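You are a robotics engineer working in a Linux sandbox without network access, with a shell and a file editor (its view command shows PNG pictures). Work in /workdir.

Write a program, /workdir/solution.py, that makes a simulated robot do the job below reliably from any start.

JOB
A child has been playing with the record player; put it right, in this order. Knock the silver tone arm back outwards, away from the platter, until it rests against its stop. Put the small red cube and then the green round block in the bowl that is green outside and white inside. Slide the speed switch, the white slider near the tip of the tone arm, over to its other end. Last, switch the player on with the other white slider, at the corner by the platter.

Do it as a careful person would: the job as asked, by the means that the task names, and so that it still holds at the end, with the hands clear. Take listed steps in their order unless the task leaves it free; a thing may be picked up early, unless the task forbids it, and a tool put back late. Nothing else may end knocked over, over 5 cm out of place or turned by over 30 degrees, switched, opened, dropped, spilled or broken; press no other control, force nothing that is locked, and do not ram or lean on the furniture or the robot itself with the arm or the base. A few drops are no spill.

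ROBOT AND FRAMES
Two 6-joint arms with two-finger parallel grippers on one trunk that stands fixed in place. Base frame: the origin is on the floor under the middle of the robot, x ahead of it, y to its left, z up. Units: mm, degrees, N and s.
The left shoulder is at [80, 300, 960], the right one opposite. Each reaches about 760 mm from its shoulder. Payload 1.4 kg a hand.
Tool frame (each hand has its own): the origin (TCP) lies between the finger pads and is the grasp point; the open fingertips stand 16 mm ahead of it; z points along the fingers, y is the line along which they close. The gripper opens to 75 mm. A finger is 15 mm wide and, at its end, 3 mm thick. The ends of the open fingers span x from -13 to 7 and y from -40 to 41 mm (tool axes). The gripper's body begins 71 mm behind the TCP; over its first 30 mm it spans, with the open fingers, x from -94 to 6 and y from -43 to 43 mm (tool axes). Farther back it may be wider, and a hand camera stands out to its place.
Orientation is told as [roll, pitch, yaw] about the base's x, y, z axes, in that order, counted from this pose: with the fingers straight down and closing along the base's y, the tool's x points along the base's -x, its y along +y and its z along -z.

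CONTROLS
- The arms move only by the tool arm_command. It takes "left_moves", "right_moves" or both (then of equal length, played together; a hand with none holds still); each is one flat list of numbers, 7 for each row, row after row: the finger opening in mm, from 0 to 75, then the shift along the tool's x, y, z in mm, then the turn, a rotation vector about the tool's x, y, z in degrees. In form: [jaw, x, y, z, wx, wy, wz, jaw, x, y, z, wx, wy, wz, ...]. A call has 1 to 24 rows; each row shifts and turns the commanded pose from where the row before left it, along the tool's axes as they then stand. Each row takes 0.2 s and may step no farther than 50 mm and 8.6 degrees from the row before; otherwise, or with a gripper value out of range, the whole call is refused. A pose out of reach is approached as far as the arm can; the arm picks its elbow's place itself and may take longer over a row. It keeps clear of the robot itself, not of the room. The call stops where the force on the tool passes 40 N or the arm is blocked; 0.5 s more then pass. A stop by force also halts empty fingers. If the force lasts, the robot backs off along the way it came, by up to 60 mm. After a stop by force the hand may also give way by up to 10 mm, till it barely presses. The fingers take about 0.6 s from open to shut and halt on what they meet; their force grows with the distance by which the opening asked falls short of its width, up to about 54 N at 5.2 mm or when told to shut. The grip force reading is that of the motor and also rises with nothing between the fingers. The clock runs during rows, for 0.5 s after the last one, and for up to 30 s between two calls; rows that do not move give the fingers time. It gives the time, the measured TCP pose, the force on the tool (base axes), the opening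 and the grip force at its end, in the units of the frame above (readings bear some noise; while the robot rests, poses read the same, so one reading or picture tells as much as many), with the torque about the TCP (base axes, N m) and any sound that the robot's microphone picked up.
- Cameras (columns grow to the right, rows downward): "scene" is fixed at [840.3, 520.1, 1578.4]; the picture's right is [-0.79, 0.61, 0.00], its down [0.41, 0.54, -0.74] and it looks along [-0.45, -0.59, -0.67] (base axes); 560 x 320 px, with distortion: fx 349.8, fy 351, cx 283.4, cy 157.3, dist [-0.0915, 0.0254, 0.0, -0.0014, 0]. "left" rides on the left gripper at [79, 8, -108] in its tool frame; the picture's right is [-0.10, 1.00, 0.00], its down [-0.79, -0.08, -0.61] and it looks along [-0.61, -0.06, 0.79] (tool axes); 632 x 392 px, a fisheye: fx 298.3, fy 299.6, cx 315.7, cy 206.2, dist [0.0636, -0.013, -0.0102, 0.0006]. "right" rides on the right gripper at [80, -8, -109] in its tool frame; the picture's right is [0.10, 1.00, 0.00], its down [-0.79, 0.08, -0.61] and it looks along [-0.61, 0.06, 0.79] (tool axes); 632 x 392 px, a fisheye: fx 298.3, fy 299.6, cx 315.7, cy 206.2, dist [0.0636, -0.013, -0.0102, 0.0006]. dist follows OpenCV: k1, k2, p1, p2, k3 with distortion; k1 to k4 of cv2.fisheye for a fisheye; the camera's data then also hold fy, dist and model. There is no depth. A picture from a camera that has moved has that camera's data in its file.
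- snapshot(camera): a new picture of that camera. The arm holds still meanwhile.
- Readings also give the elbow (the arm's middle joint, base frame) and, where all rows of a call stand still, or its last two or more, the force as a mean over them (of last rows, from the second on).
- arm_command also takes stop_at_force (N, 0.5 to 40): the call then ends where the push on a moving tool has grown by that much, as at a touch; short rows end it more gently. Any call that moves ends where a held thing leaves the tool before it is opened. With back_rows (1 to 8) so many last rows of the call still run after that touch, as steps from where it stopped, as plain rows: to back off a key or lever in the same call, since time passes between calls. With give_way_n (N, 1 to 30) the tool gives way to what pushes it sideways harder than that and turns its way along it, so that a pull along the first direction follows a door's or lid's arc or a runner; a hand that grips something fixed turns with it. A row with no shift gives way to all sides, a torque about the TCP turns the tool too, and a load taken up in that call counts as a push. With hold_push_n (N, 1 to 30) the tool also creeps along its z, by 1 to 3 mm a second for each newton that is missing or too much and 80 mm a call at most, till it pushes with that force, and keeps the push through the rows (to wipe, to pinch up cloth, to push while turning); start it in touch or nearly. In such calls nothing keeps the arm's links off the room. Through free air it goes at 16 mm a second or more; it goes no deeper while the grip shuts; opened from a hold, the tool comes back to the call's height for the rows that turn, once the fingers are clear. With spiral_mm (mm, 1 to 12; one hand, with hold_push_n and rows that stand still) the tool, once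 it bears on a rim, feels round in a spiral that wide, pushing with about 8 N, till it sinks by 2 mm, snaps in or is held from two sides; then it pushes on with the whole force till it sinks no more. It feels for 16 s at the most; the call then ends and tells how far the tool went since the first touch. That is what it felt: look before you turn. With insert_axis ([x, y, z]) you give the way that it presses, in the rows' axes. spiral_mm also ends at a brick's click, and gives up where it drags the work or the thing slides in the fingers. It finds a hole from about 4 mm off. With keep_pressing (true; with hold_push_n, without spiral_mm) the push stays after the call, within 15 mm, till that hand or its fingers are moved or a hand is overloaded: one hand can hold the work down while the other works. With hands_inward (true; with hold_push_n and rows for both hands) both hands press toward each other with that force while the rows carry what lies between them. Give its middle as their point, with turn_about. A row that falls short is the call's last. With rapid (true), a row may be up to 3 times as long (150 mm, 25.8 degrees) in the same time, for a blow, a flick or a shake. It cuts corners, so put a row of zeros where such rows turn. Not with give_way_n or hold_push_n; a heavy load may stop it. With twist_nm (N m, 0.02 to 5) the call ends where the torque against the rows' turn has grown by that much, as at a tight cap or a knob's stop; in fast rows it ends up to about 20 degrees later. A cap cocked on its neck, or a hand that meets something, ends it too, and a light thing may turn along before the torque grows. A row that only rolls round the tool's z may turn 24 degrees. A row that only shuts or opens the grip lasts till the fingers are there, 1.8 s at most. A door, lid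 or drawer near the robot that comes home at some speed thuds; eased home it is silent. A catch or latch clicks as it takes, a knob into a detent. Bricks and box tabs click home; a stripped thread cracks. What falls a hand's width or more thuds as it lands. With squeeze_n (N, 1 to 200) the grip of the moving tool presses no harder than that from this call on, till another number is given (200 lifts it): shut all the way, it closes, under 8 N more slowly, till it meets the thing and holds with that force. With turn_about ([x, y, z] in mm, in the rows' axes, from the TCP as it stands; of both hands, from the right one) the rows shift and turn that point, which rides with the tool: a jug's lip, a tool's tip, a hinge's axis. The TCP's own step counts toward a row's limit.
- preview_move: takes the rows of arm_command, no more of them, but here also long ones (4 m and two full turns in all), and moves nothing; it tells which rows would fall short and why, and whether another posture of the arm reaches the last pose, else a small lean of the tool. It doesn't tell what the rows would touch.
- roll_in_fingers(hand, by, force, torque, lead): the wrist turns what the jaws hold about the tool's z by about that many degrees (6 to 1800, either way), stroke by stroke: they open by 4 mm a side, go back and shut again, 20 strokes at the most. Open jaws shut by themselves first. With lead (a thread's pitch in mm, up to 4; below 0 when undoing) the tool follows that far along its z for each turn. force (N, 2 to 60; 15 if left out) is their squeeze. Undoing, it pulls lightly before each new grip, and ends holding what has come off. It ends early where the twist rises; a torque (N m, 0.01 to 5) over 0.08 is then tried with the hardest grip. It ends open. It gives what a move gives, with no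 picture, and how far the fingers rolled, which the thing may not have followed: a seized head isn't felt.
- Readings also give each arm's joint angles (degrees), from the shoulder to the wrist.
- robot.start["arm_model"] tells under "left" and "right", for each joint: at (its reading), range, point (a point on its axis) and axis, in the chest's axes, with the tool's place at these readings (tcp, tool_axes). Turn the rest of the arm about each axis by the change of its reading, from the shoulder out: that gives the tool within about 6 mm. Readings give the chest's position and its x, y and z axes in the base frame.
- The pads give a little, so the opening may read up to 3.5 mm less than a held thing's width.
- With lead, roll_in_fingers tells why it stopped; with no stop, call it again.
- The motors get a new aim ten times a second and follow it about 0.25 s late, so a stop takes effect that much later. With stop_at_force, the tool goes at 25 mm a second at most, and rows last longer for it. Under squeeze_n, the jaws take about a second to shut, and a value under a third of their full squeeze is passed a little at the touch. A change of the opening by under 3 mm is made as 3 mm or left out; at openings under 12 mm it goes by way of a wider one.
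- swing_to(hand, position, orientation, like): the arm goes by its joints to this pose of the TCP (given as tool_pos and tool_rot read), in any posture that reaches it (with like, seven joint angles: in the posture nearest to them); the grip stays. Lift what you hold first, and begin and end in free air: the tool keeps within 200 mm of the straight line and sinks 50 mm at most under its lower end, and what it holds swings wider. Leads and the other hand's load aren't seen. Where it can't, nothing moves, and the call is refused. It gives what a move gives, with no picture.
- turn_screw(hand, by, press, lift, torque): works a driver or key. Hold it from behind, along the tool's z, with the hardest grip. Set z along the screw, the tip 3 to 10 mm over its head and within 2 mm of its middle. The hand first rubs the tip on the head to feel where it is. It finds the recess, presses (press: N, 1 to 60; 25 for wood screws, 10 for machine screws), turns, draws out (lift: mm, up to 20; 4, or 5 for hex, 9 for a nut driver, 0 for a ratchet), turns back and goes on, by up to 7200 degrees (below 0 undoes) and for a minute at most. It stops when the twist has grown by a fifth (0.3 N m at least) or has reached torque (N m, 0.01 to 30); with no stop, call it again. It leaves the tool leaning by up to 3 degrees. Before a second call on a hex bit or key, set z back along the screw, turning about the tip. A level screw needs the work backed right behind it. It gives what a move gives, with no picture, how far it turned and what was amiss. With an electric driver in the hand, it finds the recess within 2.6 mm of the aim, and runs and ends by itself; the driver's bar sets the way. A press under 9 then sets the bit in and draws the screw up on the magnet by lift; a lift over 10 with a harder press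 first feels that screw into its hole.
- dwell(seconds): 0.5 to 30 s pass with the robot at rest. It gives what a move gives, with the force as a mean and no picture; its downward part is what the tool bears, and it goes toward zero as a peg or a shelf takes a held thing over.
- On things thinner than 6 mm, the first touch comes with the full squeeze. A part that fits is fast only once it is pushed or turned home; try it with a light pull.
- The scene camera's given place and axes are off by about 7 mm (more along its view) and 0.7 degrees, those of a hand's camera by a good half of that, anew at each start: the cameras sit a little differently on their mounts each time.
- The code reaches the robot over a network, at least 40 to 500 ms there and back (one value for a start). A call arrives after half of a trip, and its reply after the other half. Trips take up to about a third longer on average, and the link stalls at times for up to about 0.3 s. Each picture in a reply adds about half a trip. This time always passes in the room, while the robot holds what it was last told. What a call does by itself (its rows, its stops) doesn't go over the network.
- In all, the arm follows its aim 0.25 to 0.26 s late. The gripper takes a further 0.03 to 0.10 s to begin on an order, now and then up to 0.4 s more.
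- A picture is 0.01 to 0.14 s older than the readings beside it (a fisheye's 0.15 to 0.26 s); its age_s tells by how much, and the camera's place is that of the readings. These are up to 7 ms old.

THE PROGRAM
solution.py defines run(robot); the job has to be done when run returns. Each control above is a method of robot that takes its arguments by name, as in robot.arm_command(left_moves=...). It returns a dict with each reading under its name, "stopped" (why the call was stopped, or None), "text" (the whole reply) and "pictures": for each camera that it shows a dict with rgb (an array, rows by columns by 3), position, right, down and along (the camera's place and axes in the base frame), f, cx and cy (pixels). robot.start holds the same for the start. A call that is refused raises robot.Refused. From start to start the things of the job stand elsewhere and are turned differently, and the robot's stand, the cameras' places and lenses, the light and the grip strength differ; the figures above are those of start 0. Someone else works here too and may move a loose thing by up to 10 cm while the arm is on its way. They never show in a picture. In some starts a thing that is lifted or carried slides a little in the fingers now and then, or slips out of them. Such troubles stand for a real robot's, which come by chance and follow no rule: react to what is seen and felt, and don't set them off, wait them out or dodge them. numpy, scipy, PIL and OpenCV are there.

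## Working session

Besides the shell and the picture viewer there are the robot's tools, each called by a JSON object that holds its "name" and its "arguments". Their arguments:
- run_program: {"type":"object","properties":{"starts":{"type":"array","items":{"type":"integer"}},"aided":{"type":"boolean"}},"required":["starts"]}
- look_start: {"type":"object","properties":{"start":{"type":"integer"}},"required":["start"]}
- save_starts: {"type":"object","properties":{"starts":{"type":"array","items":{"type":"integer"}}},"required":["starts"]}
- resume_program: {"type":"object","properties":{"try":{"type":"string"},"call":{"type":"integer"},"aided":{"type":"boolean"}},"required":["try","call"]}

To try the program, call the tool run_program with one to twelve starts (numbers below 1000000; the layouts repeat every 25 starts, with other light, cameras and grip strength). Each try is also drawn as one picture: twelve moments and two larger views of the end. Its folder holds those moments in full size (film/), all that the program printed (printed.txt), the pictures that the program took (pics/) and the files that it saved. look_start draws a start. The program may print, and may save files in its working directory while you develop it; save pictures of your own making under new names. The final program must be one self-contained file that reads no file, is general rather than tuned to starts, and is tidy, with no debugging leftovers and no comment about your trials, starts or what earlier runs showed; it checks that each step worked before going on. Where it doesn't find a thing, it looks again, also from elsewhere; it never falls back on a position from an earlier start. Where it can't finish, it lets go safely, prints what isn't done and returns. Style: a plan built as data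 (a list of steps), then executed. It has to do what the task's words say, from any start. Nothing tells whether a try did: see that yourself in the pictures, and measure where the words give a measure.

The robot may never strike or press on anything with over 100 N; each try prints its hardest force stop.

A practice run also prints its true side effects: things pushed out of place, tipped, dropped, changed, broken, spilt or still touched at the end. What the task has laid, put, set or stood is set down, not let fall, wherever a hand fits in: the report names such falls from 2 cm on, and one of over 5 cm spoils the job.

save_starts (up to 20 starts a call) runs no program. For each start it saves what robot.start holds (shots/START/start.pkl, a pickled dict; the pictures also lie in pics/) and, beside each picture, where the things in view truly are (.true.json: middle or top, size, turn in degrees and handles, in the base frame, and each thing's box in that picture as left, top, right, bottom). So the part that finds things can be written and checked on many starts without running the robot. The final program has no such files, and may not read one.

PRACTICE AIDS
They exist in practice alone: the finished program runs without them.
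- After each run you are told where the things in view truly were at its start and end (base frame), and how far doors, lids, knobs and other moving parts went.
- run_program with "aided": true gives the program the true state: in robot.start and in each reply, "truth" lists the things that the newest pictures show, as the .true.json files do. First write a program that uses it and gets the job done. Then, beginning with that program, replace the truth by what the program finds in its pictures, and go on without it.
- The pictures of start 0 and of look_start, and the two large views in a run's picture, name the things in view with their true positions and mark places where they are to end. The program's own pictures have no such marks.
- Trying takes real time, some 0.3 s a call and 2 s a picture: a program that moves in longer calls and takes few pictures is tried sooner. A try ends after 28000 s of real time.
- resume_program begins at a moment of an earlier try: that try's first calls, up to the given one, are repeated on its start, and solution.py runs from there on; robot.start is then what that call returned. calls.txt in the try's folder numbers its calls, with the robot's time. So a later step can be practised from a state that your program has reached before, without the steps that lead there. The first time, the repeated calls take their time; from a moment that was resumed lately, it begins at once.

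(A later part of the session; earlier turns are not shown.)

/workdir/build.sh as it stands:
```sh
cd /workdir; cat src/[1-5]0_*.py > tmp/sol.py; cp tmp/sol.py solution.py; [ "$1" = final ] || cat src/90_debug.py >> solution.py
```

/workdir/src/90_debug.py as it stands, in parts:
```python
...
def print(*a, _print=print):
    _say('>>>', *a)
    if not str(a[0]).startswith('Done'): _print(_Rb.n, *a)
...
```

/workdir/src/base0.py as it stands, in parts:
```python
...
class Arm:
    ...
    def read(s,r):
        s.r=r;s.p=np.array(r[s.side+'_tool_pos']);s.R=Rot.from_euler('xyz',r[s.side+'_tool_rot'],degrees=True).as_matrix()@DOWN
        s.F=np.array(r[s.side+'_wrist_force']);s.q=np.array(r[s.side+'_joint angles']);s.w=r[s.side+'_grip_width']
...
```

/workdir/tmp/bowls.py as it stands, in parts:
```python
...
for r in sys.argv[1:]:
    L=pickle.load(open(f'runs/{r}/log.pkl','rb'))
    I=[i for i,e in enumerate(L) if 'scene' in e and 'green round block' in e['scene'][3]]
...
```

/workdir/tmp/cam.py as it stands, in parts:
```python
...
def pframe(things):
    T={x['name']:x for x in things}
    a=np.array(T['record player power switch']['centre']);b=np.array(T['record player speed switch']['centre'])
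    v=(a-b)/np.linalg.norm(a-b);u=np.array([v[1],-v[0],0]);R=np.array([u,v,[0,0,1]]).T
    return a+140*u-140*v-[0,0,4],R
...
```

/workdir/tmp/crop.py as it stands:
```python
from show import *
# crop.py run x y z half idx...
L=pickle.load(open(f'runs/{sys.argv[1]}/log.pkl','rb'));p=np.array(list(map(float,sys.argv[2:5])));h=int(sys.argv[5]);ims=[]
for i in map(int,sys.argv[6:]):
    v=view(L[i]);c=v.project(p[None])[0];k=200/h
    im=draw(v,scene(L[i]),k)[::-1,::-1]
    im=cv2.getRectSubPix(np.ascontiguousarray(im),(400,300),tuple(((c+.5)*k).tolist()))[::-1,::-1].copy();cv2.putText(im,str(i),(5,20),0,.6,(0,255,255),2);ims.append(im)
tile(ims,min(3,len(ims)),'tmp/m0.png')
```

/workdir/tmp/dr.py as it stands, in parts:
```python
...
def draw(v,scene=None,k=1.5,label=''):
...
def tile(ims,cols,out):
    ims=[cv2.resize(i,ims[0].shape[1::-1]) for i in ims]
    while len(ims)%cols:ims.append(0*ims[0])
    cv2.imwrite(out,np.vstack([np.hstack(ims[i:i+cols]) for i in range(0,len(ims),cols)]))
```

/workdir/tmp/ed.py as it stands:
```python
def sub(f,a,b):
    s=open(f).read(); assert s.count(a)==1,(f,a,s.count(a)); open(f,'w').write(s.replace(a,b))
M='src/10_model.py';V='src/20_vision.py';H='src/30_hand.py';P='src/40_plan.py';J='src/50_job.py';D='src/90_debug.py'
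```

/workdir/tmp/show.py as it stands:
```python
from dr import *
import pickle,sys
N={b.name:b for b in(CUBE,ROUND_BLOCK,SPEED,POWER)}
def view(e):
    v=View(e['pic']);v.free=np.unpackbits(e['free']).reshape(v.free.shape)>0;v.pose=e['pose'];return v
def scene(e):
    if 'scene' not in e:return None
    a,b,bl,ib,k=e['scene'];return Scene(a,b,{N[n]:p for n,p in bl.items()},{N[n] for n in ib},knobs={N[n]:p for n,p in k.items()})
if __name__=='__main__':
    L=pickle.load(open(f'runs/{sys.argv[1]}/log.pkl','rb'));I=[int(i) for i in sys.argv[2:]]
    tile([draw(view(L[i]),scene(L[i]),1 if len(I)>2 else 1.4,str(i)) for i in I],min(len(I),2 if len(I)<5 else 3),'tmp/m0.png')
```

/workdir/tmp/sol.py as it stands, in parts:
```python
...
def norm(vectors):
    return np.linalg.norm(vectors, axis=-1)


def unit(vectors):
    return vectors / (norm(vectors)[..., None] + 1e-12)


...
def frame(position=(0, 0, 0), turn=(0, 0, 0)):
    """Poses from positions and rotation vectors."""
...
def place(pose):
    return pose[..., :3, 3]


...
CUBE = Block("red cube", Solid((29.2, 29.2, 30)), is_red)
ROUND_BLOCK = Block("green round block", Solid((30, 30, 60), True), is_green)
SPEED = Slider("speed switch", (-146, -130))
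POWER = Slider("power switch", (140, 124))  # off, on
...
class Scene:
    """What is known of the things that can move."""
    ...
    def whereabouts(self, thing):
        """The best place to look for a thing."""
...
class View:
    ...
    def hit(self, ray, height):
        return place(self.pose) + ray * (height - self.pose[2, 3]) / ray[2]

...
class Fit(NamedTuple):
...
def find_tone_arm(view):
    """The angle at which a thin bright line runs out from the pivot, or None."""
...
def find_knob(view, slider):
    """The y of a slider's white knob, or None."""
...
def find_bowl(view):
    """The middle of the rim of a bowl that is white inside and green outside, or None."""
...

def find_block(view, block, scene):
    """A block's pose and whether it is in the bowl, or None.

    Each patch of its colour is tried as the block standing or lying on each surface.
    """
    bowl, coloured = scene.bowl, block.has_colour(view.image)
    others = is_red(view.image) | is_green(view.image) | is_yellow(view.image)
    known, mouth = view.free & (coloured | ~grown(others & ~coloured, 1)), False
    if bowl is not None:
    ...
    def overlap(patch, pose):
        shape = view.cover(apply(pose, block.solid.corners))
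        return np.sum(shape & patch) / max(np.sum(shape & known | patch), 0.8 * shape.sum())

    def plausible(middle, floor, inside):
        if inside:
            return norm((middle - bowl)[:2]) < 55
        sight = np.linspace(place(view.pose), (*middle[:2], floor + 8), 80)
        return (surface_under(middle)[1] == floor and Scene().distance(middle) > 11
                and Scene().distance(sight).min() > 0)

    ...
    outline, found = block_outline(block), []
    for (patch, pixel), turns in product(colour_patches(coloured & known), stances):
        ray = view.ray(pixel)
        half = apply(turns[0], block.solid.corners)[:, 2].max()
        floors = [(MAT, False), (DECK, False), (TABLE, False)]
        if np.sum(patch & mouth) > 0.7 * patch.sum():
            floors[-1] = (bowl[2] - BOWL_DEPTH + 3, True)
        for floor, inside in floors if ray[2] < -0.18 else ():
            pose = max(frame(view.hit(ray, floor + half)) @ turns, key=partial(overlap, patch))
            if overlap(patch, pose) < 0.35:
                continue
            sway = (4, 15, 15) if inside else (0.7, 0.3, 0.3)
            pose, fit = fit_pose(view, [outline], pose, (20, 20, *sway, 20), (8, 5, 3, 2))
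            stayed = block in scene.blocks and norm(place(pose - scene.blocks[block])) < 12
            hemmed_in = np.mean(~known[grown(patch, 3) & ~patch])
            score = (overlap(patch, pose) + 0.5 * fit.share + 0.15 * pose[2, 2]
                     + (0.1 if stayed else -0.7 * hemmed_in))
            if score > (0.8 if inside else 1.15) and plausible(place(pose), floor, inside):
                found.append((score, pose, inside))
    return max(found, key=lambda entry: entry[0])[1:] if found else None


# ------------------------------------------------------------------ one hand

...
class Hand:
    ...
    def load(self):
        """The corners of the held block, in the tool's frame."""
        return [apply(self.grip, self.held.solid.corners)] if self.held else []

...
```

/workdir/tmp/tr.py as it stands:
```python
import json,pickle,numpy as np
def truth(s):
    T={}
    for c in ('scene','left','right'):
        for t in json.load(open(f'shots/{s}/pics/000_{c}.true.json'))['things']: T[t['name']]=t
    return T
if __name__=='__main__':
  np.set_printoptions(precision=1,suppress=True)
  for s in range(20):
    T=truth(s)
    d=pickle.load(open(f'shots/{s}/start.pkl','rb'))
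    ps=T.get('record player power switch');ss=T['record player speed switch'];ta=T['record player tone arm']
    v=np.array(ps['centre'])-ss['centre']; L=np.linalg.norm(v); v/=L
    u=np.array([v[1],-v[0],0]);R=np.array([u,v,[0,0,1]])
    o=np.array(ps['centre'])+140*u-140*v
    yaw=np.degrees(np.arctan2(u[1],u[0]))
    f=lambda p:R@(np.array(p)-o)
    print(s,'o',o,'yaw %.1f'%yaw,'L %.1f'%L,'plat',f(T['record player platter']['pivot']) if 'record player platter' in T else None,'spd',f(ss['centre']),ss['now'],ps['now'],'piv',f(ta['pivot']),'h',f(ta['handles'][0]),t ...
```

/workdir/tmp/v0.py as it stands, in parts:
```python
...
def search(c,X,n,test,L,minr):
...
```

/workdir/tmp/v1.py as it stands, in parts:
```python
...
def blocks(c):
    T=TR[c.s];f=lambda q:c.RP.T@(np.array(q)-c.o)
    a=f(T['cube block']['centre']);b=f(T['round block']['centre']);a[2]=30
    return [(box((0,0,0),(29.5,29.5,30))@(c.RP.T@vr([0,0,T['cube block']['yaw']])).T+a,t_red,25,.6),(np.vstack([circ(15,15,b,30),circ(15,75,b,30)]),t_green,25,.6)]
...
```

{"name": "run_program", "arguments": {"starts": [2,4,6,7,8,9], "aided": true}}

```text
start 2: the program ran to its end; ended at 364 s after 120 calls; force stops 0; side effects: none; picture: runs/010_start2/film.png
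truly, at the start (base frame, mm): record player tone arm middle [723.0, -75.0, 896.0], turned to 22.0 degrees (shut 0.0, open 47.0); cube block middle [728.0, 11.0, 898.0], turned -44.0 degrees; cereal bowl middle [528.0, -229.0, 832.0], turned 171.0 degrees; round block middle [601.0, 127.0, 913.0], turned 83.0 degrees; record player speed switch middle [546.0, -34.0, 872.0], slid to 16.0 (shut 0.0, open 16.0); record player power switch middle [571.0, 251.0, 872.0], slid to 0.0 (shut 0.0, open 16.0); cassette recorder record button middle [548.0, -409.0, 856.0], slid to -0.0 (shut 0.0, open 3.0); cassette recorder rewind button middle [545.0, -439.0, 856.0], slid to -0.0 (shut 0.0, open 3.0); cassette recorder play button middle [543.0, -469.0, 856.0], slid to -0.0 (shut 0.0, open 3.0); cassette recorder stop button middle [540.0, -499.0, 856.0], slid to -0.0 (shut 0.0, open 3.0); cassette recorder eject button middle [538.0, -529.0, 856.0], slid to -0.0 (shut 0.0, open 3.0); cassette recorder middle [647.0, -478.0, 825.0], turned -95.0 degrees; cassette recorder lid middle [662.0, -479.0, 856.0], turned to 0.4 degrees (shut 0.0, open 95.0); sideboard tape top drawer middle [630.0, -374.0, 659.0], slid to 0.0 (shut 0.0, open 350.0); cassette middle [493.0, -640.0, 802.0], turned -90.0 degrees; record player platter middle [698.0, 100.0, 875.0], turned to -0.0 degrees (shut 0.0, open 360.0)
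truly, at the end (base frame, mm): record player tone arm middle [715.0, -103.0, 896.0], turned to 0.0 degrees (shut 0.0, open 47.0); cube block middle [545.0, -227.0, 821.0], turned -179.0 degrees; cereal bowl middle [529.0, -229.0, 832.0], turned 172.0 degrees; round block middle [512.0, -233.0, 837.0], turned -13.0 degrees; record player speed switch middle [547.0, -18.0, 872.0], slid to 0.0 (shut 0.0, open 16.0); record player power switch middle [570.0, 235.0, 872.0], slid to 16.0 (shut 0.0, open 16.0); cassette recorder record button middle [548.0, -409.0, 856.0], slid to -0.0 (shut 0.0, open 3.0); cassette recorder rewind button middle [545.0, -439.0, 856.0], slid to -0.0 (shut 0.0, open 3.0); cassette recorder play button middle [543.0, -469.0, 856.0], slid to -0.0 (shut 0.0, open 3.0); cassette recorder stop button middle [540.0, -499.0, 856.0], slid to -0.0 (shut 0.0, open 3.0); cassette recorder eject button middle [538.0, -529.0, 856.0], slid to -0.0 (shut 0.0, open 3.0); cassette recorder lid middle [662.0, -479.0, 856.0], turned to 0.4 degrees (shut 0.0, open 95.0); cassette recorder middle [647.0, -478.0, 825.0], turned -95.0 degrees; record player platter middle [698.0, 100.0, 875.0], turned to 3293.6 degrees (shut 0.0, open 360.0); record player middle [695.0, 60.0, 843.0], turned -95.0 degrees; cassette middle [493.0, -640.0, 802.0], turned -90.0 degrees
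truly, parts that move: record player tone arm turns from 0 (shut) to 47 (open) degrees: 22 at the start, -0 to 22 on the way, 0 at the end; record player speed switch slides from 0 (shut) to 16 (open) mm: 16 at the start, -0 to 16 on the way, 0 at the end; record player power switch slides from 0 (shut) to 16 (open) mm: 0 at the start, 0 to 16 on the way, 16 at the end; cassette recorder record button slides from 0 (shut) to 3 (open) mm: -0 at the start, -0 to -0 on the way, -0 at the end; cassette recorder rewind button slides from 0 (shut) to 3 (open) mm: -0 at the start, -0 to -0 on the way, -0 at the end; cassette recorder play button slides from 0 (shut) to 3 (open) mm: -0 at the start, -0 to -0 on the way, -0 at the end; cassette recorder stop button slides from 0 (shut) to 3 (open) mm: -0 at the start, -0 to -0 on the way, -0 at the end; cassette recorder eject button slides from 0 (shut) to 3 (open) mm: -0 at the start, -0 to -0 on the way, -0 at the end
120 pics 25 cpu 26

start 4: the program ran to its end; ended at 316 s after 113 calls; force stops 0; side effects: none; picture: runs/010_start4/film.png
truly, at the start (base frame, mm): record player tone arm middle [706.0, -25.0, 899.0], turned to 22.0 degrees (shut 0.0, open 47.0); cube block middle [658.0, 48.0, 901.0], turned -73.0 degrees; cereal bowl middle [552.0, -239.0, 835.0], turned -121.0 degrees; round block middle [624.0, 189.0, 916.0], turned -98.0 degrees; record player speed switch middle [525.0, -15.0, 875.0], slid to 16.0 (shut 0.0, open 16.0); record player power switch middle [500.0, 270.0, 875.0], slid to 0.0 (shut 0.0, open 16.0); cassette recorder record button middle [592.0, -384.0, 859.0], slid to -0.0 (shut 0.0, open 3.0); cassette recorder rewind button middle [595.0, -414.0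, 859.0], slid to -0.0 (shut 0.0, open 3.0); cassette recorder play button middle [597.0, -444.0, 859.0], slid to -0.0 (shut 0.0, open 3.0); cassette recorder stop button middle [600.0, -474.0, 859.0], slid to -0.0 (shut 0.0, open 3.0); cassette recorder eject button middle [603.0, -504.0, 859.0], slid to -0.0 (shut 0.0, open 3.0); record player platter middle [651.0, 143.0, 879.0], turned to -0.0 degrees (shut 0.0, open 360.0); record player middle [655.0, 103.0, 846.0], turned -85.0 degrees; cassette recorder middle [702.0, -435.0, 828.0], turned -85.0 degrees; cassette recorder lid middle [716.0, -434.0, 859.0], turned to 0.4 degrees (shut 0.0, open 95.0); sideboard tape top drawer middle [666.0, -335.0, 662.0], slid to 0.0 (shut 0.0, open 350.0)
truly, at the end (base frame, mm): record player tone arm middle [703.0, -54.0, 899.0], turned to 0.0 degrees (shut 0.0, open 47.0); cube block middle [566.0, -239.0, 824.0], turned -173.0 degrees; cereal bowl middle [554.0, -239.0, 835.0], turned -121.0 degrees; round block middle [535.0, -244.0, 839.0], turned 170.0 degrees; record player speed switch middle [523.0, 1.0, 875.0], slid to 0.0 (shut 0.0, open 16.0); record player power switch middle [501.0, 254.0, 875.0], slid to 16.0 (shut 0.0, open 16.0); cassette recorder record button middle [592.0, -384.0, 859.0], slid to -0.0 (shut 0.0, open 3.0); cassette recorder rewind button middle [595.0, -414.0, 859.0], slid to -0.0 (shut 0.0, open 3.0); cassette recorder play button middle [597.0, -444.0, 859.0], slid to -0.0 (shut 0.0, open 3.0); cassette recorder stop button middle [600.0, -474.0, 859.0], slid to -0.0 (shut 0.0, open 3.0); cassette recorder eject button middle [603.0, -504.0, 859.0], slid to -0.0 (shut 0.0, open 3.0); record player platter middle [651.0, 143.0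, 879.0], turned to 2509.2 degrees (shut 0.0, open 360.0); cassette recorder lid middle [716.0, -434.0, 859.0], turned to 0.4 degrees (shut 0.0, open 95.0); cassette recorder middle [702.0, -435.0, 828.0], turned -85.0 degrees; record player middle [655.0, 103.0, 846.0], turned -85.0 degrees; cassette middle [578.0, -622.0, 805.0], turned -80.0 degrees
truly, parts that move: record player tone arm turns from 0 (shut) to 47 (open) degrees: 22 at the start, -0 to 22 on the way, 0 at the end; record player speed switch slides from 0 (shut) to 16 (open) mm: 16 at the start, -0 to 16 on the way, 0 at the end; record player power switch slides from 0 (shut) to 16 (open) mm: 0 at the start, 0 to 16 on the way, 16 at the end; cassette recorder record button slides from 0 (shut) to 3 (open) mm: -0 at the start, -0 to -0 on the way, -0 at the end; cassette recorder rewind button slides from 0 (shut) to 3 (open) mm: -0 at the start, -0 to -0 on the way, -0 at the end; cassette recorder play button slides from 0 (shut) to 3 (open) mm: -0 at the start, -0 to -0 on the way, -0 at the end; cassette recorder stop button slides from 0 (shut) to 3 (open) mm: -0 at the start, -0 to -0 on the way, -0 at the end; cassette recorder eject button slides from 0 (shut) to 3 (open) mm: -0 at the start, -0 to -0 on the way, -0 at the end
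113 pics 22 cpu 25

start 6: the program ran to its end; ended at 251 s after 97 calls; force stops 0; side effects: none; picture: runs/010_start6/film.png
truly, at the start (base frame, mm): record player tone arm middle [721.0, -123.0, 908.0], turned to 22.0 degrees (shut 0.0, open 47.0); cube block middle [692.0, 4.0, 910.0], turned -38.0 degrees; cereal bowl middle [564.0, -315.0, 844.0], turned 78.0 degrees; round block middle [767.0, 60.0, 925.0], turned 105.0 degrees; record player speed switch middle [541.0, -99.0, 884.0], slid to 16.0 (shut 0.0, open 16.0); record player power switch middle [537.0, 187.0, 884.0], slid to 0.0 (shut 0.0, open 16.0); cassette recorder record button middle [581.0, -473.0, 868.0], slid to -0.0 (shut 0.0, open 3.0); cassette recorder rewind button middle [582.0, -503.0, 868.0], slid to -0.0 (shut 0.0, open 3.0); cassette recorder play button middle [582.0, -533.0, 868.0], slid to -0.0 (shut 0.0, open 3.0); cassette recorder stop button middle [583.0, -563.0, 868.0], slid to -0.0 (shut 0.0, open 3.0); cassette recorder eject button middle [583.0, -593.0, 868.0], slid to -0.0 (shut 0.0, open 3.0); sideboard tape top drawer middle [659.0, -429.0, 671.0], slid to 0.0 (shut 0.0, open 350.0); cassette recorder middle [687.0, -531.0, 837.0], turned -89.0 degrees; record player platter middle [679.0, 49.0, 887.0], turned to -0.0 degrees (shut 0.0, open 360.0); cassette recorder lid middle [701.0, -531.0, 868.0], turned to 0.4 degrees (shut 0.0, open 95.0); paper shredder switch middle [580.0, 372.0, 537.0], slid to 0.0 (shut 0.0, open 16.0)
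truly, at the end (base frame, mm): record player tone arm middle [716.0, -151.0, 908.0], turned to 0.0 degrees (shut 0.0, open 47.0); cube block middle [583.0, -314.0, 835.0], turned 164.0 degrees; cereal bowl middle [568.0, -315.0, 844.0], turned 79.0 degrees; round block middle [549.0, -317.0, 848.0], turned -28.0 degrees; record player speed switch middle [541.0, -83.0, 884.0], slid to 0.0 (shut 0.0, open 16.0); record player power switch middle [537.0, 171.0, 884.0], slid to 16.0 (shut 0.0, open 16.0); cassette recorder record button middle [581.0, -473.0, 868.0], slid to -0.0 (shut 0.0, open 3.0); cassette recorder rewind button middle [582.0, -503.0, 868.0], slid to -0.0 (shut 0.0, open 3.0); cassette recorder play button middle [582.0, -533.0, 868.0], slid to -0.0 (shut 0.0, open 3.0); cassette recorder stop button middle [583.0, -563.0, 868.0], slid to -0.0 (shut 0.0, open 3.0); cassette recorder eject button middle [583.0, -593.0, 868.0], slid to -0.0 (shut 0.0, open 3.0); record player platter middle [679.0, 49.0, 887.0], turned to 2916.5 degrees (shut 0.0, open 360.0); cassette recorder lid middle [701.0, -531.0, 868.0], turned to 0.4 degrees (shut 0.0, open 95.0); cassette recorder middle [687.0, -531.0, 837.0], turned -89.0 degrees; record player middle [680.0, 9.0, 855.0], turned -89.0 degrees; vinyl record middle [794.0, -320.0, 811.0], turned -59.0 degrees
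truly, parts that move: record player tone arm turns from 0 (shut) to 47 (open) degrees: 22 at the start, -0 to 22 on the way, 0 at the end; record player speed switch slides from 0 (shut) to 16 (open) mm: 16 at the start, -0 to 16 on the way, 0 at the end; record player power switch slides from 0 (shut) to 16 (open) mm: 0 at the start, 0 to 16 on the way, 16 at the end; cassette recorder record button slides from 0 (shut) to 3 (open) mm: -0 at the start, -0 to -0 on the way, -0 at the end; cassette recorder rewind button slides from 0 (shut) to 3 (open) mm: -0 at the start, -0 to -0 on the way, -0 at the end; cassette recorder play button slides from 0 (shut) to 3 (open) mm: -0 at the start, -0 to -0 on the way, -0 at the end; cassette recorder stop button slides from 0 (shut) to 3 (open) mm: -0 at the start, -0 to -0 on the way, -0 at the end; cassette recorder eject button slides from 0 (shut) to 3 (open) mm: -0 at the start, -0 to -0 on the way, -0 at the end
97 pics 20 cpu 25

start 7: the program ran to its end; ended at 339 s after 120 calls; force stops 0; side effects: none; picture: runs/010_start7/film.png
truly, at the start (base frame, mm): record player tone arm middle [751.0, 15.0, 889.0], turned to 22.0 degrees (shut 0.0, open 47.0); cube block middle [767.0, 207.0, 890.0], turned -60.0 degrees; cereal bowl middle [607.0, -191.0, 824.0], turned 119.0 degrees; round block middle [681.0, 280.0, 905.0], turned 9.0 degrees; record player speed switch middle [569.0, 29.0, 864.0], slid to 16.0 (shut 0.0, open 16.0); record player power switch middle [550.0, 314.0, 864.0], slid to 0.0 (shut 0.0, open 16.0); cassette recorder record button middle [629.0, -342.0, 848.0], slid to -0.0 (shut 0.0, open 3.0); cassette recorder rewind button middle [631.0, -372.0, 848.0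], slid to -0.0 (shut 0.0, open 3.0); cassette recorder play button middle [633.0, -402.0, 848.0], slid to -0.0 (shut 0.0, open 3.0); cassette recorder stop button middle [635.0, -432.0, 848.0], slid to -0.0 (shut 0.0, open 3.0); cassette recorder eject button middle [637.0, -462.0, 848.0], slid to -0.0 (shut 0.0, open 3.0); record player platter middle [699.0, 184.0, 868.0], turned to -0.0 degrees (shut 0.0, open 360.0); record player middle [702.0, 144.0, 835.0], turned -86.0 degrees; cassette recorder middle [738.0, -395.0, 818.0], turned -86.0 degrees; cassette middle [610.0, -579.0, 795.0], turned -81.0 degrees; cassette recorder lid middle [752.0, -394.0, 849.0], turned to 0.4 degrees (shut 0.0, open 95.0)
truly, at the end (base frame, mm): record player tone arm middle [747.0, -14.0, 889.0], turned to 0.0 degrees (shut 0.0, open 47.0); cube block middle [623.0, -186.0, 813.0], turned 6.0 degrees; cereal bowl middle [609.0, -192.0, 824.0], turned 121.0 degrees; round block middle [591.0, -192.0, 831.0], turned 57.0 degrees; record player speed switch middle [568.0, 45.0, 864.0], slid to 0.0 (shut 0.0, open 16.0); record player power switch middle [552.0, 298.0, 864.0], slid to 16.0 (shut 0.0, open 16.0); cassette recorder record button middle [629.0, -342.0, 848.0], slid to -0.0 (shut 0.0, open 3.0); cassette recorder rewind button middle [631.0, -372.0, 848.0], slid to -0.0 (shut 0.0, open 3.0); cassette recorder play button middle [633.0, -402.0, 848.0], slid to -0.0 (shut 0.0, open 3.0); cassette recorder stop button middle [635.0, -432.0, 848.0], slid to -0.0 (shut 0.0, open 3.0); cassette recorder eject button middle [637.0, -462.0, 848.0], slid to -0.0 (shut 0.0, open 3.0); record player platter middle [699.0, 184.0, 868.0], turned to 2795.6 degrees (shut 0.0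, open 360.0); record player middle [702.0, 144.0, 835.0], turned -86.0 degrees; cassette recorder lid middle [752.0, -394.0, 849.0], turned to 0.4 degrees (shut 0.0, open 95.0); cassette recorder middle [738.0, -395.0, 818.0], turned -86.0 degrees; cassette middle [610.0, -579.0, 795.0], turned -81.0 degrees
truly, parts that move: record player tone arm turns from 0 (shut) to 47 (open) degrees: 22 at the start, -0 to 22 on the way, 0 at the end; record player speed switch slides from 0 (shut) to 16 (open) mm: 16 at the start, -0 to 16 on the way, 0 at the end; record player power switch slides from 0 (shut) to 16 (open) mm: 0 at the start, 0 to 16 on the way, 16 at the end; cassette recorder record button slides from 0 (shut) to 3 (open) mm: -0 at the start, -0 to -0 on the way, -0 at the end; cassette recorder rewind button slides from 0 (shut) to 3 (open) mm: -0 at the start, -0 to -0 on the way, -0 at the end; cassette recorder play button slides from 0 (shut) to 3 (open) mm: -0 at the start, -0 to -0 on the way, -0 at the end; cassette recorder stop button slides from 0 (shut) to 3 (open) mm: -0 at the start, -0 to -0 on the way, -0 at the end; cassette recorder eject button slides from 0 (shut) to 3 (open) mm: -0 at the start, -0 to -0 on the way, -0 at the end
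120 pics 23 cpu 23

start 8: the program ran to its end; ended at 307 s after 117 calls; force stops 0; side effects: none; picture: runs/010_start8/film.png
truly, at the start (base frame, mm): record player tone arm middle [739.0, -12.0, 892.0], turned to 22.0 degrees (shut 0.0, open 47.0); cube block middle [712.0, 103.0, 894.0], turned -82.0 degrees; cereal bowl middle [570.0, -214.0, 828.0], turned -136.0 degrees; round block middle [609.0, 117.0, 909.0], turned 9.0 degrees; record player speed switch middle [558.0, 10.0, 868.0], slid to 16.0 (shut 0.0, open 16.0); record player power switch middle [551.0, 296.0, 868.0], slid to 0.0 (shut 0.0, open 16.0); cassette recorder record button middle [603.0, -363.0, 852.0], slid to -0.0 (shut 0.0, open 3.0); cassette recorder rewind button middle [604.0, -393.0, 852.0], slid to -0.0 (shut 0.0, open 3.0); cassette recorder eject button middle [606.0, -483.0, 852.0], slid to -0.0 (shut 0.0, open 3.0); record player platter middle [694.0, 159.0, 872.0], turned to -0.0 degrees (shut 0.0, open 360.0); cassette recorder middle [709.0, -421.0, 821.0], turned -89.0 degrees; cassette recorder lid middle [724.0, -420.0, 852.0], turned to 0.4 degrees (shut 0.0, open 95.0); record player middle [695.0, 119.0, 839.0], turned -89.0 degrees; cassette middle [574.0, -599.0, 798.0], turned -83.0 degrees; sideboard tape top drawer middle [680.0, -319.0, 655.0], slid to 0.0 (shut 0.0, open 350.0); cassette middle [684.0, -596.0, 798.0], turned -83.0 degrees
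truly, at the end (base frame, mm): record player tone arm middle [734.0, -40.0, 892.0], turned to 0.0 degrees (shut 0.0, open 47.0); cube block middle [589.0, -211.0, 820.0], turned -81.0 degrees; cereal bowl middle [571.0, -213.0, 828.0], turned -137.0 degrees; round block middle [555.0, -217.0, 832.0], turned -46.0 degrees; record player speed switch middle [558.0, 26.0, 868.0], slid to 0.0 (shut 0.0, open 16.0); record player power switch middle [551.0, 280.0, 868.0], slid to 16.0 (shut 0.0, open 16.0); cassette recorder record button middle [603.0, -363.0, 852.0], slid to -0.0 (shut 0.0, open 3.0); cassette recorder rewind button middle [604.0, -393.0, 852.0], slid to -0.0 (shut 0.0, open 3.0); cassette recorder play button middle [604.0, -423.0, 852.0], slid to -0.0 (shut 0.0, open 3.0); cassette recorder stop button middle [605.0, -453.0, 852.0], slid to -0.0 (shut 0.0, open 3.0); cassette recorder eject button middle [606.0, -483.0, 852.0], slid to -0.0 (shut 0.0, open 3.0); record player platter middle [694.0, 159.0, 872.0], turned to 2580.8 degrees (shut 0.0, open 360.0); cassette recorder lid middle [724.0, -420.0, 852.0], turned to 0.4 degrees (shut 0.0, open 95.0); cassette recorder middle [709.0, -421.0, 821.0], turned -89.0 degrees; record player middle [695.0, 119.0, 839.0], turned -89.0 degrees; cassette middle [574.0, -599.0, 798.0], turned -83.0 degrees
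truly, parts that move: record player tone arm turns from 0 (shut) to 47 (open) degrees: 22 at the start, -0 to 22 on the way, 0 at the end; record player speed switch slides from 0 (shut) to 16 (open) mm: 16 at the start, -0 to 16 on the way, 0 at the end; record player power switch slides from 0 (shut) to 16 (open) mm: 0 at the start, 0 to 16 on the way, 16 at the end; cassette recorder record button slides from 0 (shut) to 3 (open) mm: -0 at the start, -0 to -0 on the way, -0 at the end; cassette recorder rewind button slides from 0 (shut) to 3 (open) mm: -0 at the start, -0 to -0 on the way, -0 at the end; cassette recorder eject button slides from 0 (shut) to 3 (open) mm: -0 at the start, -0 to -0 on the way, -0 at the end; record player platter turns from 0 (shut) to 360 (open) degrees: -0 at the start, -0 to 2580.8 on the way, 2580.8 at the end; cassette recorder lid turns from 0 (shut) to 95 (open) degrees: 0.4 at the start, 0.4 to 0.4 on the way, 0.4 at the end
117 pics 24 cpu 30

start 9: the program ran to its end; ended at 347 s after 132 calls; force stops 0; side effects: none; picture: runs/010_start9/film.png
truly, at the start (base frame, mm): record player tone arm middle [739.0, -24.0, 907.0], turned to 22.0 degrees (shut 0.0, open 47.0); cube block middle [745.0, 154.0, 909.0], turned 172.0 degrees; cereal bowl middle [557.0, -221.0, 843.0], turned -16.0 degrees; round block middle [738.0, 243.0, 924.0], turned -125.0 degrees; record player speed switch middle [560.0, 3.0, 883.0], slid to 16.0 (shut 0.0, open 16.0); record player power switch middle [561.0, 289.0, 883.0], slid to 0.0 (shut 0.0, open 16.0); cassette recorder record button middle [593.0, -371.0, 867.0], slid to -0.0 (shut 0.0, open 3.0); cassette recorder rewind button middle [593.0,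 -401.0, 867.0], slid to -0.0 (shut 0.0, open 3.0); cassette recorder play button middle [592.0, -431.0, 867.0], slid to -0.0 (shut 0.0, open 3.0); cassette recorder stop button middle [592.0, -461.0, 867.0], slid to -0.0 (shut 0.0, open 3.0); cassette recorder eject button middle [592.0, -491.0, 867.0], slid to -0.0 (shut 0.0, open 3.0); cassette recorder middle [697.0, -432.0, 836.0], turned -90.0 degrees; record player platter middle [700.0, 148.0, 886.0], turned to -0.0 degrees (shut 0.0, open 360.0); cassette recorder lid middle [712.0, -432.0, 867.0], turned to 0.4 degrees (shut 0.0, open 95.0); sideboard tape top drawer middle [671.0, -329.0, 670.0], slid to 0.0 (shut 0.0, open 350.0); cassette middle [556.0, -606.0, 813.0], turned -85.0 degrees
truly, at the end (base frame, mm): record player tone arm middle [734.0, -52.0, 907.0], turned to 0.0 degrees (shut 0.0, open 47.0); cube block middle [577.0, -219.0, 834.0], turned -82.0 degrees; cereal bowl middle [559.0, -221.0, 843.0], turned -16.0 degrees; round block middle [543.0, -225.0, 847.0], turned 8.0 degrees; record player speed switch middle [560.0, 19.0, 883.0], slid to 0.0 (shut 0.0, open 16.0); record player power switch middle [561.0, 273.0, 883.0], slid to 16.0 (shut 0.0, open 16.0); cassette recorder record button middle [593.0, -371.0, 867.0], slid to -0.0 (shut 0.0, open 3.0); cassette recorder rewind button middle [593.0, -401.0, 867.0], slid to -0.0 (shut 0.0, open 3.0); cassette recorder play button middle [592.0, -431.0, 867.0], slid to -0.0 (shut 0.0, open 3.0); cassette recorder stop button middle [592.0, -461.0, 867.0], slid to -0.0 (shut 0.0, open 3.0); cassette recorder eject button middle [592.0, -491.0, 867.0], slid to -0.0 (shut 0.0, open 3.0); record player platter middle [700.0, 148.0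, 886.0], turned to 2494.6 degrees (shut 0.0, open 360.0); cassette recorder lid middle [712.0, -432.0, 867.0], turned to 0.4 degrees (shut 0.0, open 95.0); cassette recorder middle [697.0, -432.0, 836.0], turned -90.0 degrees; record player middle [700.0, 108.0, 854.0], turned -90.0 degrees; cassette middle [556.0, -606.0, 813.0], turned -85.0 degrees
truly, parts that move: record player tone arm turns from 0 (shut) to 47 (open) degrees: 22 at the start, -0 to 22 on the way, 0 at the end; record player speed switch slides from 0 (shut) to 16 (open) mm: 16 at the start, -0 to 16 on the way, 0 at the end; record player power switch slides from 0 (shut) to 16 (open) mm: 0 at the start, 0 to 16 on the way, 16 at the end; cassette recorder record button slides from 0 (shut) to 3 (open) mm: -0 at the start, -0 to -0 on the way, -0 at the end; cassette recorder rewind button slides from 0 (shut) to 3 (open) mm: -0 at the start, -0 to -0 on the way, -0 at the end; cassette recorder play button slides from 0 (shut) to 3 (open) mm: -0 at the start, -0 to -0 on the way, -0 at the end; cassette recorder stop button slides from 0 (shut) to 3 (open) mm: -0 at the start, -0 to -0 on the way, -0 at the end; cassette recorder eject button slides from 0 (shut) to 3 (open) mm: -0 at the start, -0 to -0 on the way, -0 at the end
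132 pics 26 cpu 31
```

```bash
cd /workdir && cat > tmp/sm.py <<'E'
import sys,re,numpy as np
num=lambda s:np.array(eval(s))
for r in sys.argv[1:]:
    L=open(r+'/log.txt').read().split('\n');o=[];last={};rep=0;pm=None;W=[];push=[];low=[]
    for i,l in enumerate(L):
        n=l.split('|')[0]
        if m:=re.search(r' move . (\S+ \S+) miss (\S+)',l):
            rep+=m[1]==pm;pm=m[1]
        if m:=re.search(r'grip (\S+) level',l):
            if np.abs(num(m[1])).max()>2.5:o.append(n+'grip'+m[1])
        if m:=re.search(r'look#(\d+) .* d (\S+) (\S+) (\d+) (\S+)',l):
            if int(m[1])>1 and np.abs(num(m[2])).max()>9:o.append('#'+m[1]+'d'+m[2])
            if float(m[5])<.45 or int(m[4])<30:low.append('#%s:%s/%s'%(m[1],m[4],m[5]))
        if ' sees ' in l and 'SCENE' not in l:
            for k,p in re.findall(r'(bowl|red|gre)(\[.*?\])',l):
                p=num(p)
                if k in last and np.linalg.norm(p-last[k])>14 and (k=='bowl' or last[k][2]>0):o.append('%s %s%s>%s'%(n,k,last[k].astype(int),p.astype(int)))
                last[k]=p
        if m:=re.search(r'jaws 0 (\[.*?\]).* w(\S+)',l):W.append(m[2]);last.pop('red',0);last.pop('gre',0)
        if 'platter_stroke' in l or 'relax' in l:last.pop('red',0);last.pop('gre',0)
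        if ' push ' in l:
            if ' push ' in L[i-1]:push[-1]+=1
            else:push.append(1)
        if 'Trouble' in l or 'STOP' in l or 'Not done' in l or (' SCENE' in l and int(n)>2):o.append(l[:110])
    print(r[5:],'rep',rep,'w',' '.join(W),'push',push,*low,'|','; '.join(o))
E
python3 tmp/sm.py runs/009* runs/010*
```

```text
009_start0 rep 9 w 29.3 29.3 28.5 28.5 push [1, 1, 1, 1, 1, 1, 1, 1, 1] #3:0/0.00 #8:123/0.43 #10:126/0.43 | 
009_start1 rep 3 w 29.6 29.1 28.3 28.7 push [1, 1, 1, 1, 1, 1, 1] #2:115/0.40 #3:0/0.00 #8:141/0.44 | 
009_start18 rep 9 w 29.6 29.0 28.7 28.4 push [1, 1, 1, 1, 1, 1, 1, 1, 1, 1, 1, 1, 1, 1, 1] #2:133/0.44 #3:0/0.00 #30:0/0.00 #31:0/0.00 #33:0/0.00 #34:0/0.00 #35:0/0.00 #36:0/0.00 #37:0/0.00 #38:0/0.00 #39:0/0.00 | #40d[-0.7,-10.6,1.6]
009_start5 rep 4 w 29.2 28.6 push [1, 1, 1, 1, 1, 1] | 
010_start2 rep 2 w 29.5 29.1 27.9 28.6 push [1, 3, 3] #2:118/0.40 #8:120/0.42 | 51 bowl[-148 -325    0]>[-138 -338   -3]
010_start4 rep 5 w 29.2 28.5 28.9 push [1, 2, 2] | #6d[3.1,-11.8,-1.4]
010_start6 rep 2 w 29.1 28.3 push [1, 2, 4] #8:150/0.38 #11:125/0.41 | 4 gre[86 10 45]>[150  59  27]
010_start7 rep 4 w 29.3 29.0 28.3 28.6 push [1, 3, 2] #7:124/0.44 | #9d[5.3,-9.5,-1.1]
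010_start8 rep 2 w 29.2 29.0 28.6 28.3 push [1, 3, 2] #6:124/0.43 #8:112/0.37 | 
010_start9 rep 3 w 29.0 29.2 28.5 28.5 push [1, 4, 3] #2:121/0.42 #7:124/0.39 #10:183/0.44 | 4 gre[35 95 45]>[ 76 144  27]
```

```bash
cd /workdir && grep -m8 'look#\|sees' runs/010_start6/log.txt | cut -c1-170; python3 tmp/crop.py 010_start6 86 10 45 60 0 1 2
```

```text
0|0    SCENE sees arm21.0 bowl[-115.8,-366.0,-0.8] gre[88.4,12.8,45.0]y11 up1.00 red[12.9,-44.2,30.0]y52 up1.00
3|4  look#0 l [-237.8,253.7,177.7]h-1 t44 d [-4.0,-0.7,9.0] 3.3 175 0.65
3|4    sees arm21.8 gre[86.2,10.8,45.0]y89 up1.00 red[10.9,-44.9,30.0]y49 up1.00
4|4  look#1 r [-243.8,-348.4,177.2]h0 t44 d [-8.9,-0.8,9.6] 1.1 150 0.61
4|4    sees arm20.6 bowl[-116.2,-360.1,-5.4] gre[150.4,59.3,27.0]y20 up1.00 red[9.2,-46.8,30.0]y51 up1.00
6|11  look#2 r [-91.1,-108.0,77.7]h-0 t44 d [0.5,-3.5,-0.7] 0.8 233 0.61
6|11    sees bowl[-119.7,-360.5,-1.9] red[13.8,-44.3,29.9]y51 up1.00
14|33  look#3 r [-137.1,-187.0,174.5]h17 t36 d [-1.1,1.9,2.5] 0.4 197 0.64
```

View /workdir/tmp/m0.png

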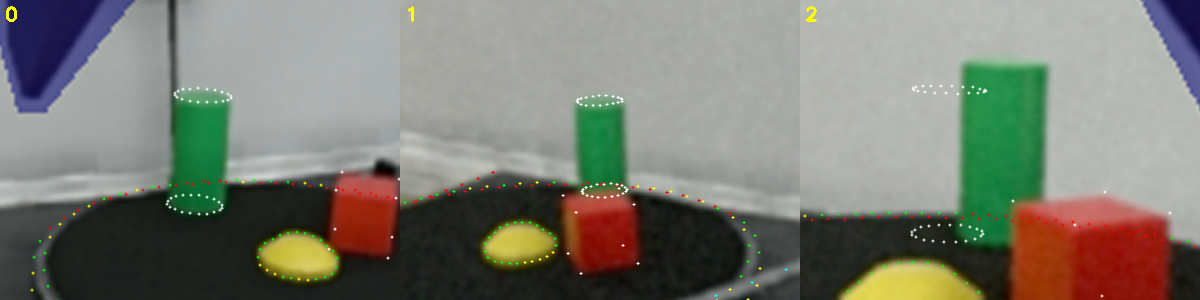

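```bash
cd /workdir && python3 - <<'E'
import sys;sys.path.insert(0,'tmp')
from ed import *
sub(V,'''            pose = max(frame(view.hit(ray, floor + half)) @ turns, key=partial(overlap, patch))
''','''            spots = view.hit(ray, floor + half), (*scene.whereabouts(block)[:2], floor + half)
            pose = max(np.vstack([frame(spot) @ turns for spot in spots]),
                       key=partial(overlap, patch))
''')
E
sh build.sh; cat tmp/cam.py | grep -A12 'def pframe'; cat > tmp/t4.py <<'E'
from show import *
import tr,re
from cam import pframe
from multiprocessing import Pool
TN={'cube block':CUBE,'round block':ROUND_BLOCK}
def go(r):
    L=pickle.load(open(f'{r}/log.pkl','rb'));s=int(r.split('start')[1]);o,R=pframe(tr.truth(s).values());f=lambda p:R.T@(np.array(p)-o)
    out=[];E=[];prev=Scene()
    for i,e in enumerate(L):
        if 'scene' not in e or not e['truth']:continue
        T={t['name']:t for t in e['truth']};v=view(e);sc=replace(prev,bowl=e['scene'][1]);prev=scene(e)
        for n,b in TN.items():
            if e['held']==b.name:continue
            g=find_block(v,b,sc)
            if g is None:
                if n in T:
                    p=f(T[n]['centre']);d=p-place(v.pose)
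                    if norm(d)<300 and unit(d)[2]<-.3 and (p[2]>0 or unit(d)[2]<-.75):out.append(f'#{i} miss {n[:4]}{"IN"*int(p[2]<0)}')
                continue
            if n not in T:out.append(f'#{i} ghost {n[:4]} {place(g[0]).round()}');continue
            p=f(T[n]['centre']);er=norm(place(g[0])-p)
            if not g[1]:E.append(er)
            if g[1]!=(p[2]<-10) or er>(20 if g[1] else 6):out.append(f'#{i} {n[:4]} err{er:.0f}{"IN"*g[1]}')
        if 'record player tone arm' in T and (a:=find_tone_arm(v)) is not None and abs(a-T['record player tone arm']['now'])>1.5:out.append(f'#{i} arm{a-T["record player tone arm"]["now"]:.1f}')
        if 'cereal bowl' in T and (a:=find_bowl(v)) is not None and (er:=norm((a-f(T['cereal bowl']['centre']))[:2]))>6:out.append(f'#{i} bowl{er:.0f}')
    return r[5:]+' med %.1f '%np.median(E)+'; '.join(out)
if __name__=='__main__':
    print('\n'.join(Pool(2).map(go,sys.argv[1:])))
E
OMP_NUM_THREADS=1 python3 tmp/t4.py runs/008* runs/009* runs/010*
```

```text
def pframe(things):
    T={x['name']:x for x in things}
    a=np.array(T['record player power switch']['centre']);b=np.array(T['record player speed switch']['centre'])
    v=(a-b)/np.linalg.norm(a-b);u=np.array([v[1],-v[0],0]);R=np.array([u,v,[0,0,1]]).T
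    return a+140*u-140*v-[0,0,4],R
def circ(r,z,c=(0,0),n=90):
    a=np.linspace(0,2*np.pi,n,endpoint=False);return np.stack([c[0]+r*np.cos(a),c[1]+r*np.sin(a),z+0*a],1)
def rect(u0,u1,v0,v1,z,n=40):
    C=np.array([[u0,v0,z],[u1,v0,z],[u1,v1,z],[u0,v1,z],[u0,v0,z]],float)
    return np.vstack([np.linspace(C[i],C[i+1],n) for i in range(4)])
008_start3 med 1.2 #2 miss roun; #5 arm-1.8; #6 miss cube; #6 arm-1.5; #9 bowl7; #14 arm-3.0; #24 roun err41IN; #30 arm-1.7
009_start0 med 0.9 #5 arm-3.4; #6 miss cube; #15 bowl8; #17 arm-3.3; #23 roun err53IN; #29 arm-1.8; #35 arm-1.9
009_start1 med 0.9 #5 miss cube; #5 arm-1.9; #6 miss roun; #6 arm-2.5; #24 arm-2.0; #29 arm-1.9
009_start18 med 0.9 #40 roun err57IN; #40 bowl7; #41 arm-1.9; #41 bowl8; #47 arm-2.1; #47 bowl8
009_start5 med 0.8 #1 miss roun; #4 miss roun; #13 roun err49IN
010_start2 med 1.2 #2 bowl7; #4 bowl7; #9 bowl18; #14 arm-2.8
010_start4 med 1.4 #4 miss cube; #5 arm-2.2; #11 arm-3.7; #17 roun err60IN; #19 arm-2.2; #21 arm-2.2
010_start6 med 2.0 #1 roun err81; #6 miss cube; #15 roun err51IN; #16 roun err47IN; #17 arm-1.9; #19 arm-2.1
010_start7 med 1.1 #4 arm-3.5; #5 miss cube; #5 arm-2.0; #12 arm-1.7; #18 roun err64IN; #19 roun err44IN; #20 arm-2.1; #22 arm-2.0
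010_start8 med 1.3 #1 arm-1.6; #1 bowl6; #13 arm1.9; #21 arm-2.3; #23 arm-2.2
010_start9 med 1.4 #1 cube err8; #1 roun err65; #1 arm-1.6; #4 arm-2.2; #5 arm-1.6; #7 miss cube; #8 miss cube; #8 arm-1.7; #9 arm-1.6; #23 arm-1.9; #25 arm-1.9
```

```bash
cd /workdir && cat > tmp/t5.py <<'E'
import re,sys
src=open('tmp/sol.py').read().replace("            if score > (0.8 if","            print('   ',block.name[:3],floor,place(pose).round(),'up%.1f ov%.2f sh%.2f/%d hem%.2f'%(pose[2,2],overlap(patch,pose),fit.share,fit.count,hemmed_in),stayed,'%.2f'%score,plausible(place(pose),floor,inside))\n            if score > (0.8 if")
from show import *
import sol
exec(src[src.index('def find_block'):src.index('# ------------------------------------------------------------------ one hand')])
ims=[]
for a in sys.argv[1:]:
    r,i,b=a.split(':');i=int(i);L=pickle.load(open(f'runs/{r}/log.pkl','rb'));b={'c':CUBE,'r':ROUND_BLOCK}[b]
    p=[e for e in L[:i] if 'scene' in e][-1];print(a);v=view(L[i]);sc=replace(scene(p),bowl=L[i]['scene'][1])
    find_block(v,b,sc);ims.append(draw(v,scene(L[i]),.8,a))
tile(ims,min(3,len(ims)),'tmp/m0.png')
E
python3 tmp/t5.py 010_start6:1:r 010_start9:1:r 010_start9:7:c 010_start9:8:c 009_start5:1:r 010_start6:15:r
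```

```text
010_start6:1:r
    gre 15 [77.  2. 45.] up1.0 ov0.75 sh0.71/17 hem0.14 False 1.16 True
    gre -3 [150.  59.  27.] up1.0 ov0.84 sh0.67/16 hem0.14 False 1.23 True
    gre -70 [332. 212. -40.] up1.0 ov0.58 sh0.54/13 hem0.14 False 0.91 True
    gre 15 [123.  39.  30.] up0.0 ov0.68 sh0.54/13 hem0.14 False 0.85 False
    gre -3 [171.  77.  12.] up0.0 ov0.60 sh0.54/13 hem0.14 False 0.77 False
    gre -70 [406. 260. -55.] up0.0 ov0.40 sh0.33/8 hem0.14 False 0.47 True
010_start9:1:r
    gre 15 [34. 90. 45.] up1.0 ov0.69 sh0.79/19 hem0.00 True 1.33 True
    gre -3 [ 76. 144.  27.] up1.0 ov0.82 sh1.00/24 hem0.00 False 1.47 True
    gre -70 [224. 342. -40.] up1.0 ov0.58 sh0.50/12 hem0.00 False 0.98 True
    gre 15 [ 55. 117.  30.] up0.0 ov0.59 sh0.54/13 hem0.00 False 0.86 False
    gre -3 [ 94. 168.  12.] up0.0 ov0.55 sh0.50/12 hem0.00 False 0.80 True
    gre -70 [287. 413. -55.] up-0.0 ov0.35 sh0.33/8 hem0.00 False 0.52 True
010_start9:7:c
    red 15 [-22.  39.  30.] up1.0 ov0.87 sh0.49/21 hem0.27 False 1.08 True
    red -3 [12. 55. 12.] up1.0 ov0.85 sh0.50/18 hem0.27 False 1.06 False
    red -70 [184. 115. -55.] up1.0 ov0.39 sh0.00/0 hem0.27 False 0.35 False
010_start9:8:c
    red 15 [-27.  34.  30.] up1.0 ov0.66 sh0.47/9 hem0.52 True 1.15 True
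    red -3 [ 5. 21. 12.] up1.0 ov0.82 sh0.53/9 hem0.52 False 0.87 False
    red -70 [127. -17. -55.] up1.0 ov0.64 sh0.53/9 hem0.52 False 0.69 False
009_start5:1:r
010_start6:15:r
    gre -61.05289839224484 [-123. -378.  -31.] up1.0 ov0.71 sh0.43/16 hem0.22 False 0.92 True
    gre 15 [-186. -297.   30.] up0.0 ov0.35 sh0.04/2 hem0.22 False 0.21 False
    gre -3 [-164. -321.   12.] up0.0 ov0.48 sh0.05/2 hem0.22 False 0.35 False
    gre -61.05289839224484 [-106. -404.  -45.] up0.2 ov0.86 sh0.56/14 hem0.22 False 1.01 True
```

View /workdir/tmp/m0.png

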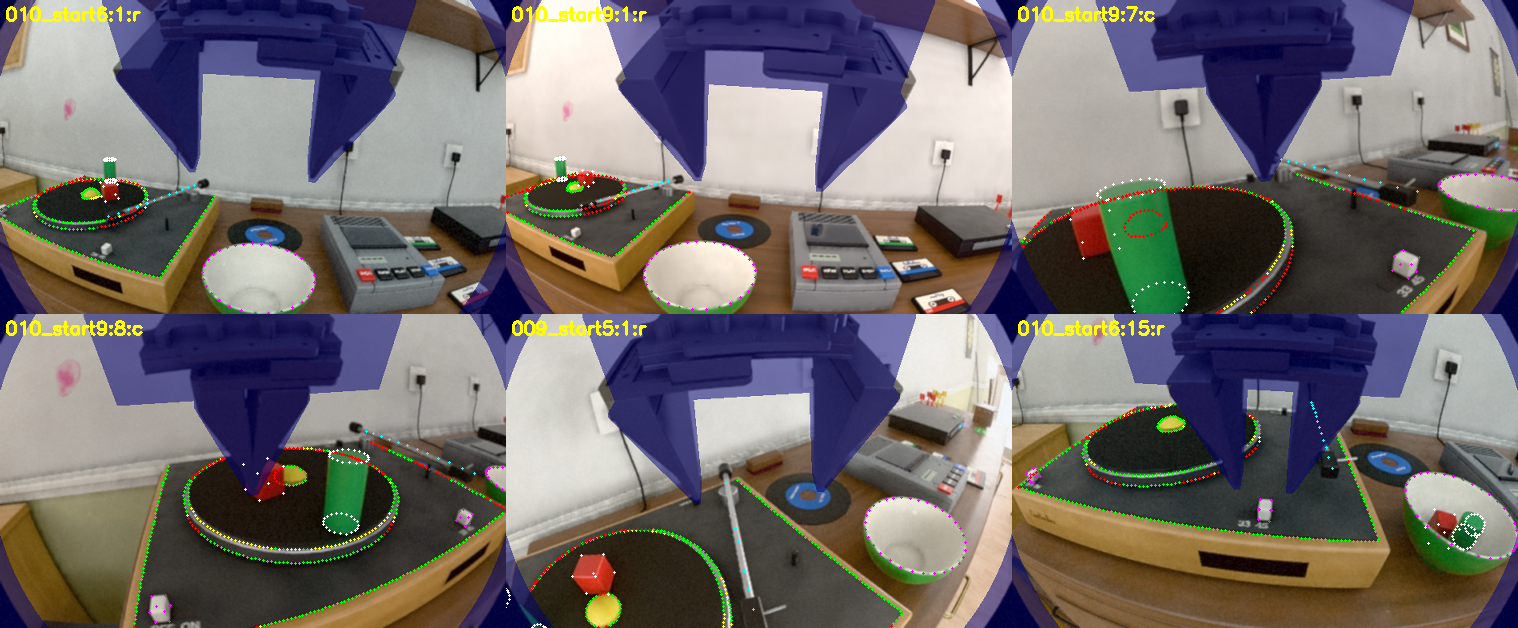

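```bash
cd /workdir && python3 - <<'E'
import sys;sys.path.insert(0,'tmp')
from ed import *
sub(V,'norm(place(pose - scene.blocks[block])) < 12','norm(place(pose - scene.blocks[block])) < 18')
sub(V,'found.append((score, pose, inside))','found.append((score + 0.3 * stayed, pose, inside))')
E
sh build.sh; cat > tmp/t6.py <<'E'
from show import *
R=[];K=[]
for r in sys.argv[1:]:
    L=pickle.load(open(f'{r}/log.pkl','rb'))
    for i,e in enumerate(L):
        T={t['name']:t for t in e['truth'] or []};v=view(e)
        if 'scene' not in e:continue
        if 'record player tone arm' in T and (a:=find_tone_arm(v)) is not None:
            R.append(((v.pose[1,3]+190)/(v.pose[2,3]-30),v.pose[2,3],a-T['record player tone arm']['now']))
        for s,n in((SPEED,'speed'),(POWER,'power')):
            if (t:=T.get(f'record player {n} switch')) and (y:=find_knob(v,s)) is not None:
                K.append((s is POWER,t['now']>8,y-((-130-t['now']) if s is SPEED else 140-t['now'])))
R=np.array(R);K=np.array(K)
for a,b in zip((-9,-1.5,-1,-.5,0,.5,1,1.5,2),(-1.5,-1,-.5,0,.5,1,1.5,2,9)):
    m=(R[:,0]>a)&(R[:,0]<=b)
    if m.any():print(a,b,m.sum(),np.round([R[m,2].min(),R[m,2].mean(),R[m,2].max()],1))
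for a,b in product((0,1),repeat=2):
    m=(K[:,0]==a)&(K[:,1]==b);print('knob',a,b,m.sum(),np.percentile(K[m,2],[0,10,50,90,100]).round(1))
E
python3 tmp/t6.py runs/008* runs/009* runs/010*
```

```text
-9 -1.5 4 [-1.6 -0.2  0.5]
-1.5 -1 14 [-1.6 -0.5  0.1]
-1 -0.5 5 [-1.4 -0.3  0.2]
-0.5 0 26 [-1.1 -0.2  0.2]
0 0.5 2 [-0.1 -0.1 -0.1]
0.5 1 18 [-1.2 -0.1  1. ]
1 1.5 7 [-0.7 -0.3  0.1]
1.5 2 36 [-2.3 -1.   1.9]
2 9 25 [-3.7 -1.7 -0.1]
knob 0 0 11 [-0.9 -0.7  0.2  0.6  1. ]
knob 0 1 137 [-1.4 -0.9  0.1  0.9  3.3]
knob 1 0 51 [-1.  -0.7 -0.2  0.3  0.6]
knob 1 1 11 [-0.1 -0.1  0.2  0.3  0.4]
```

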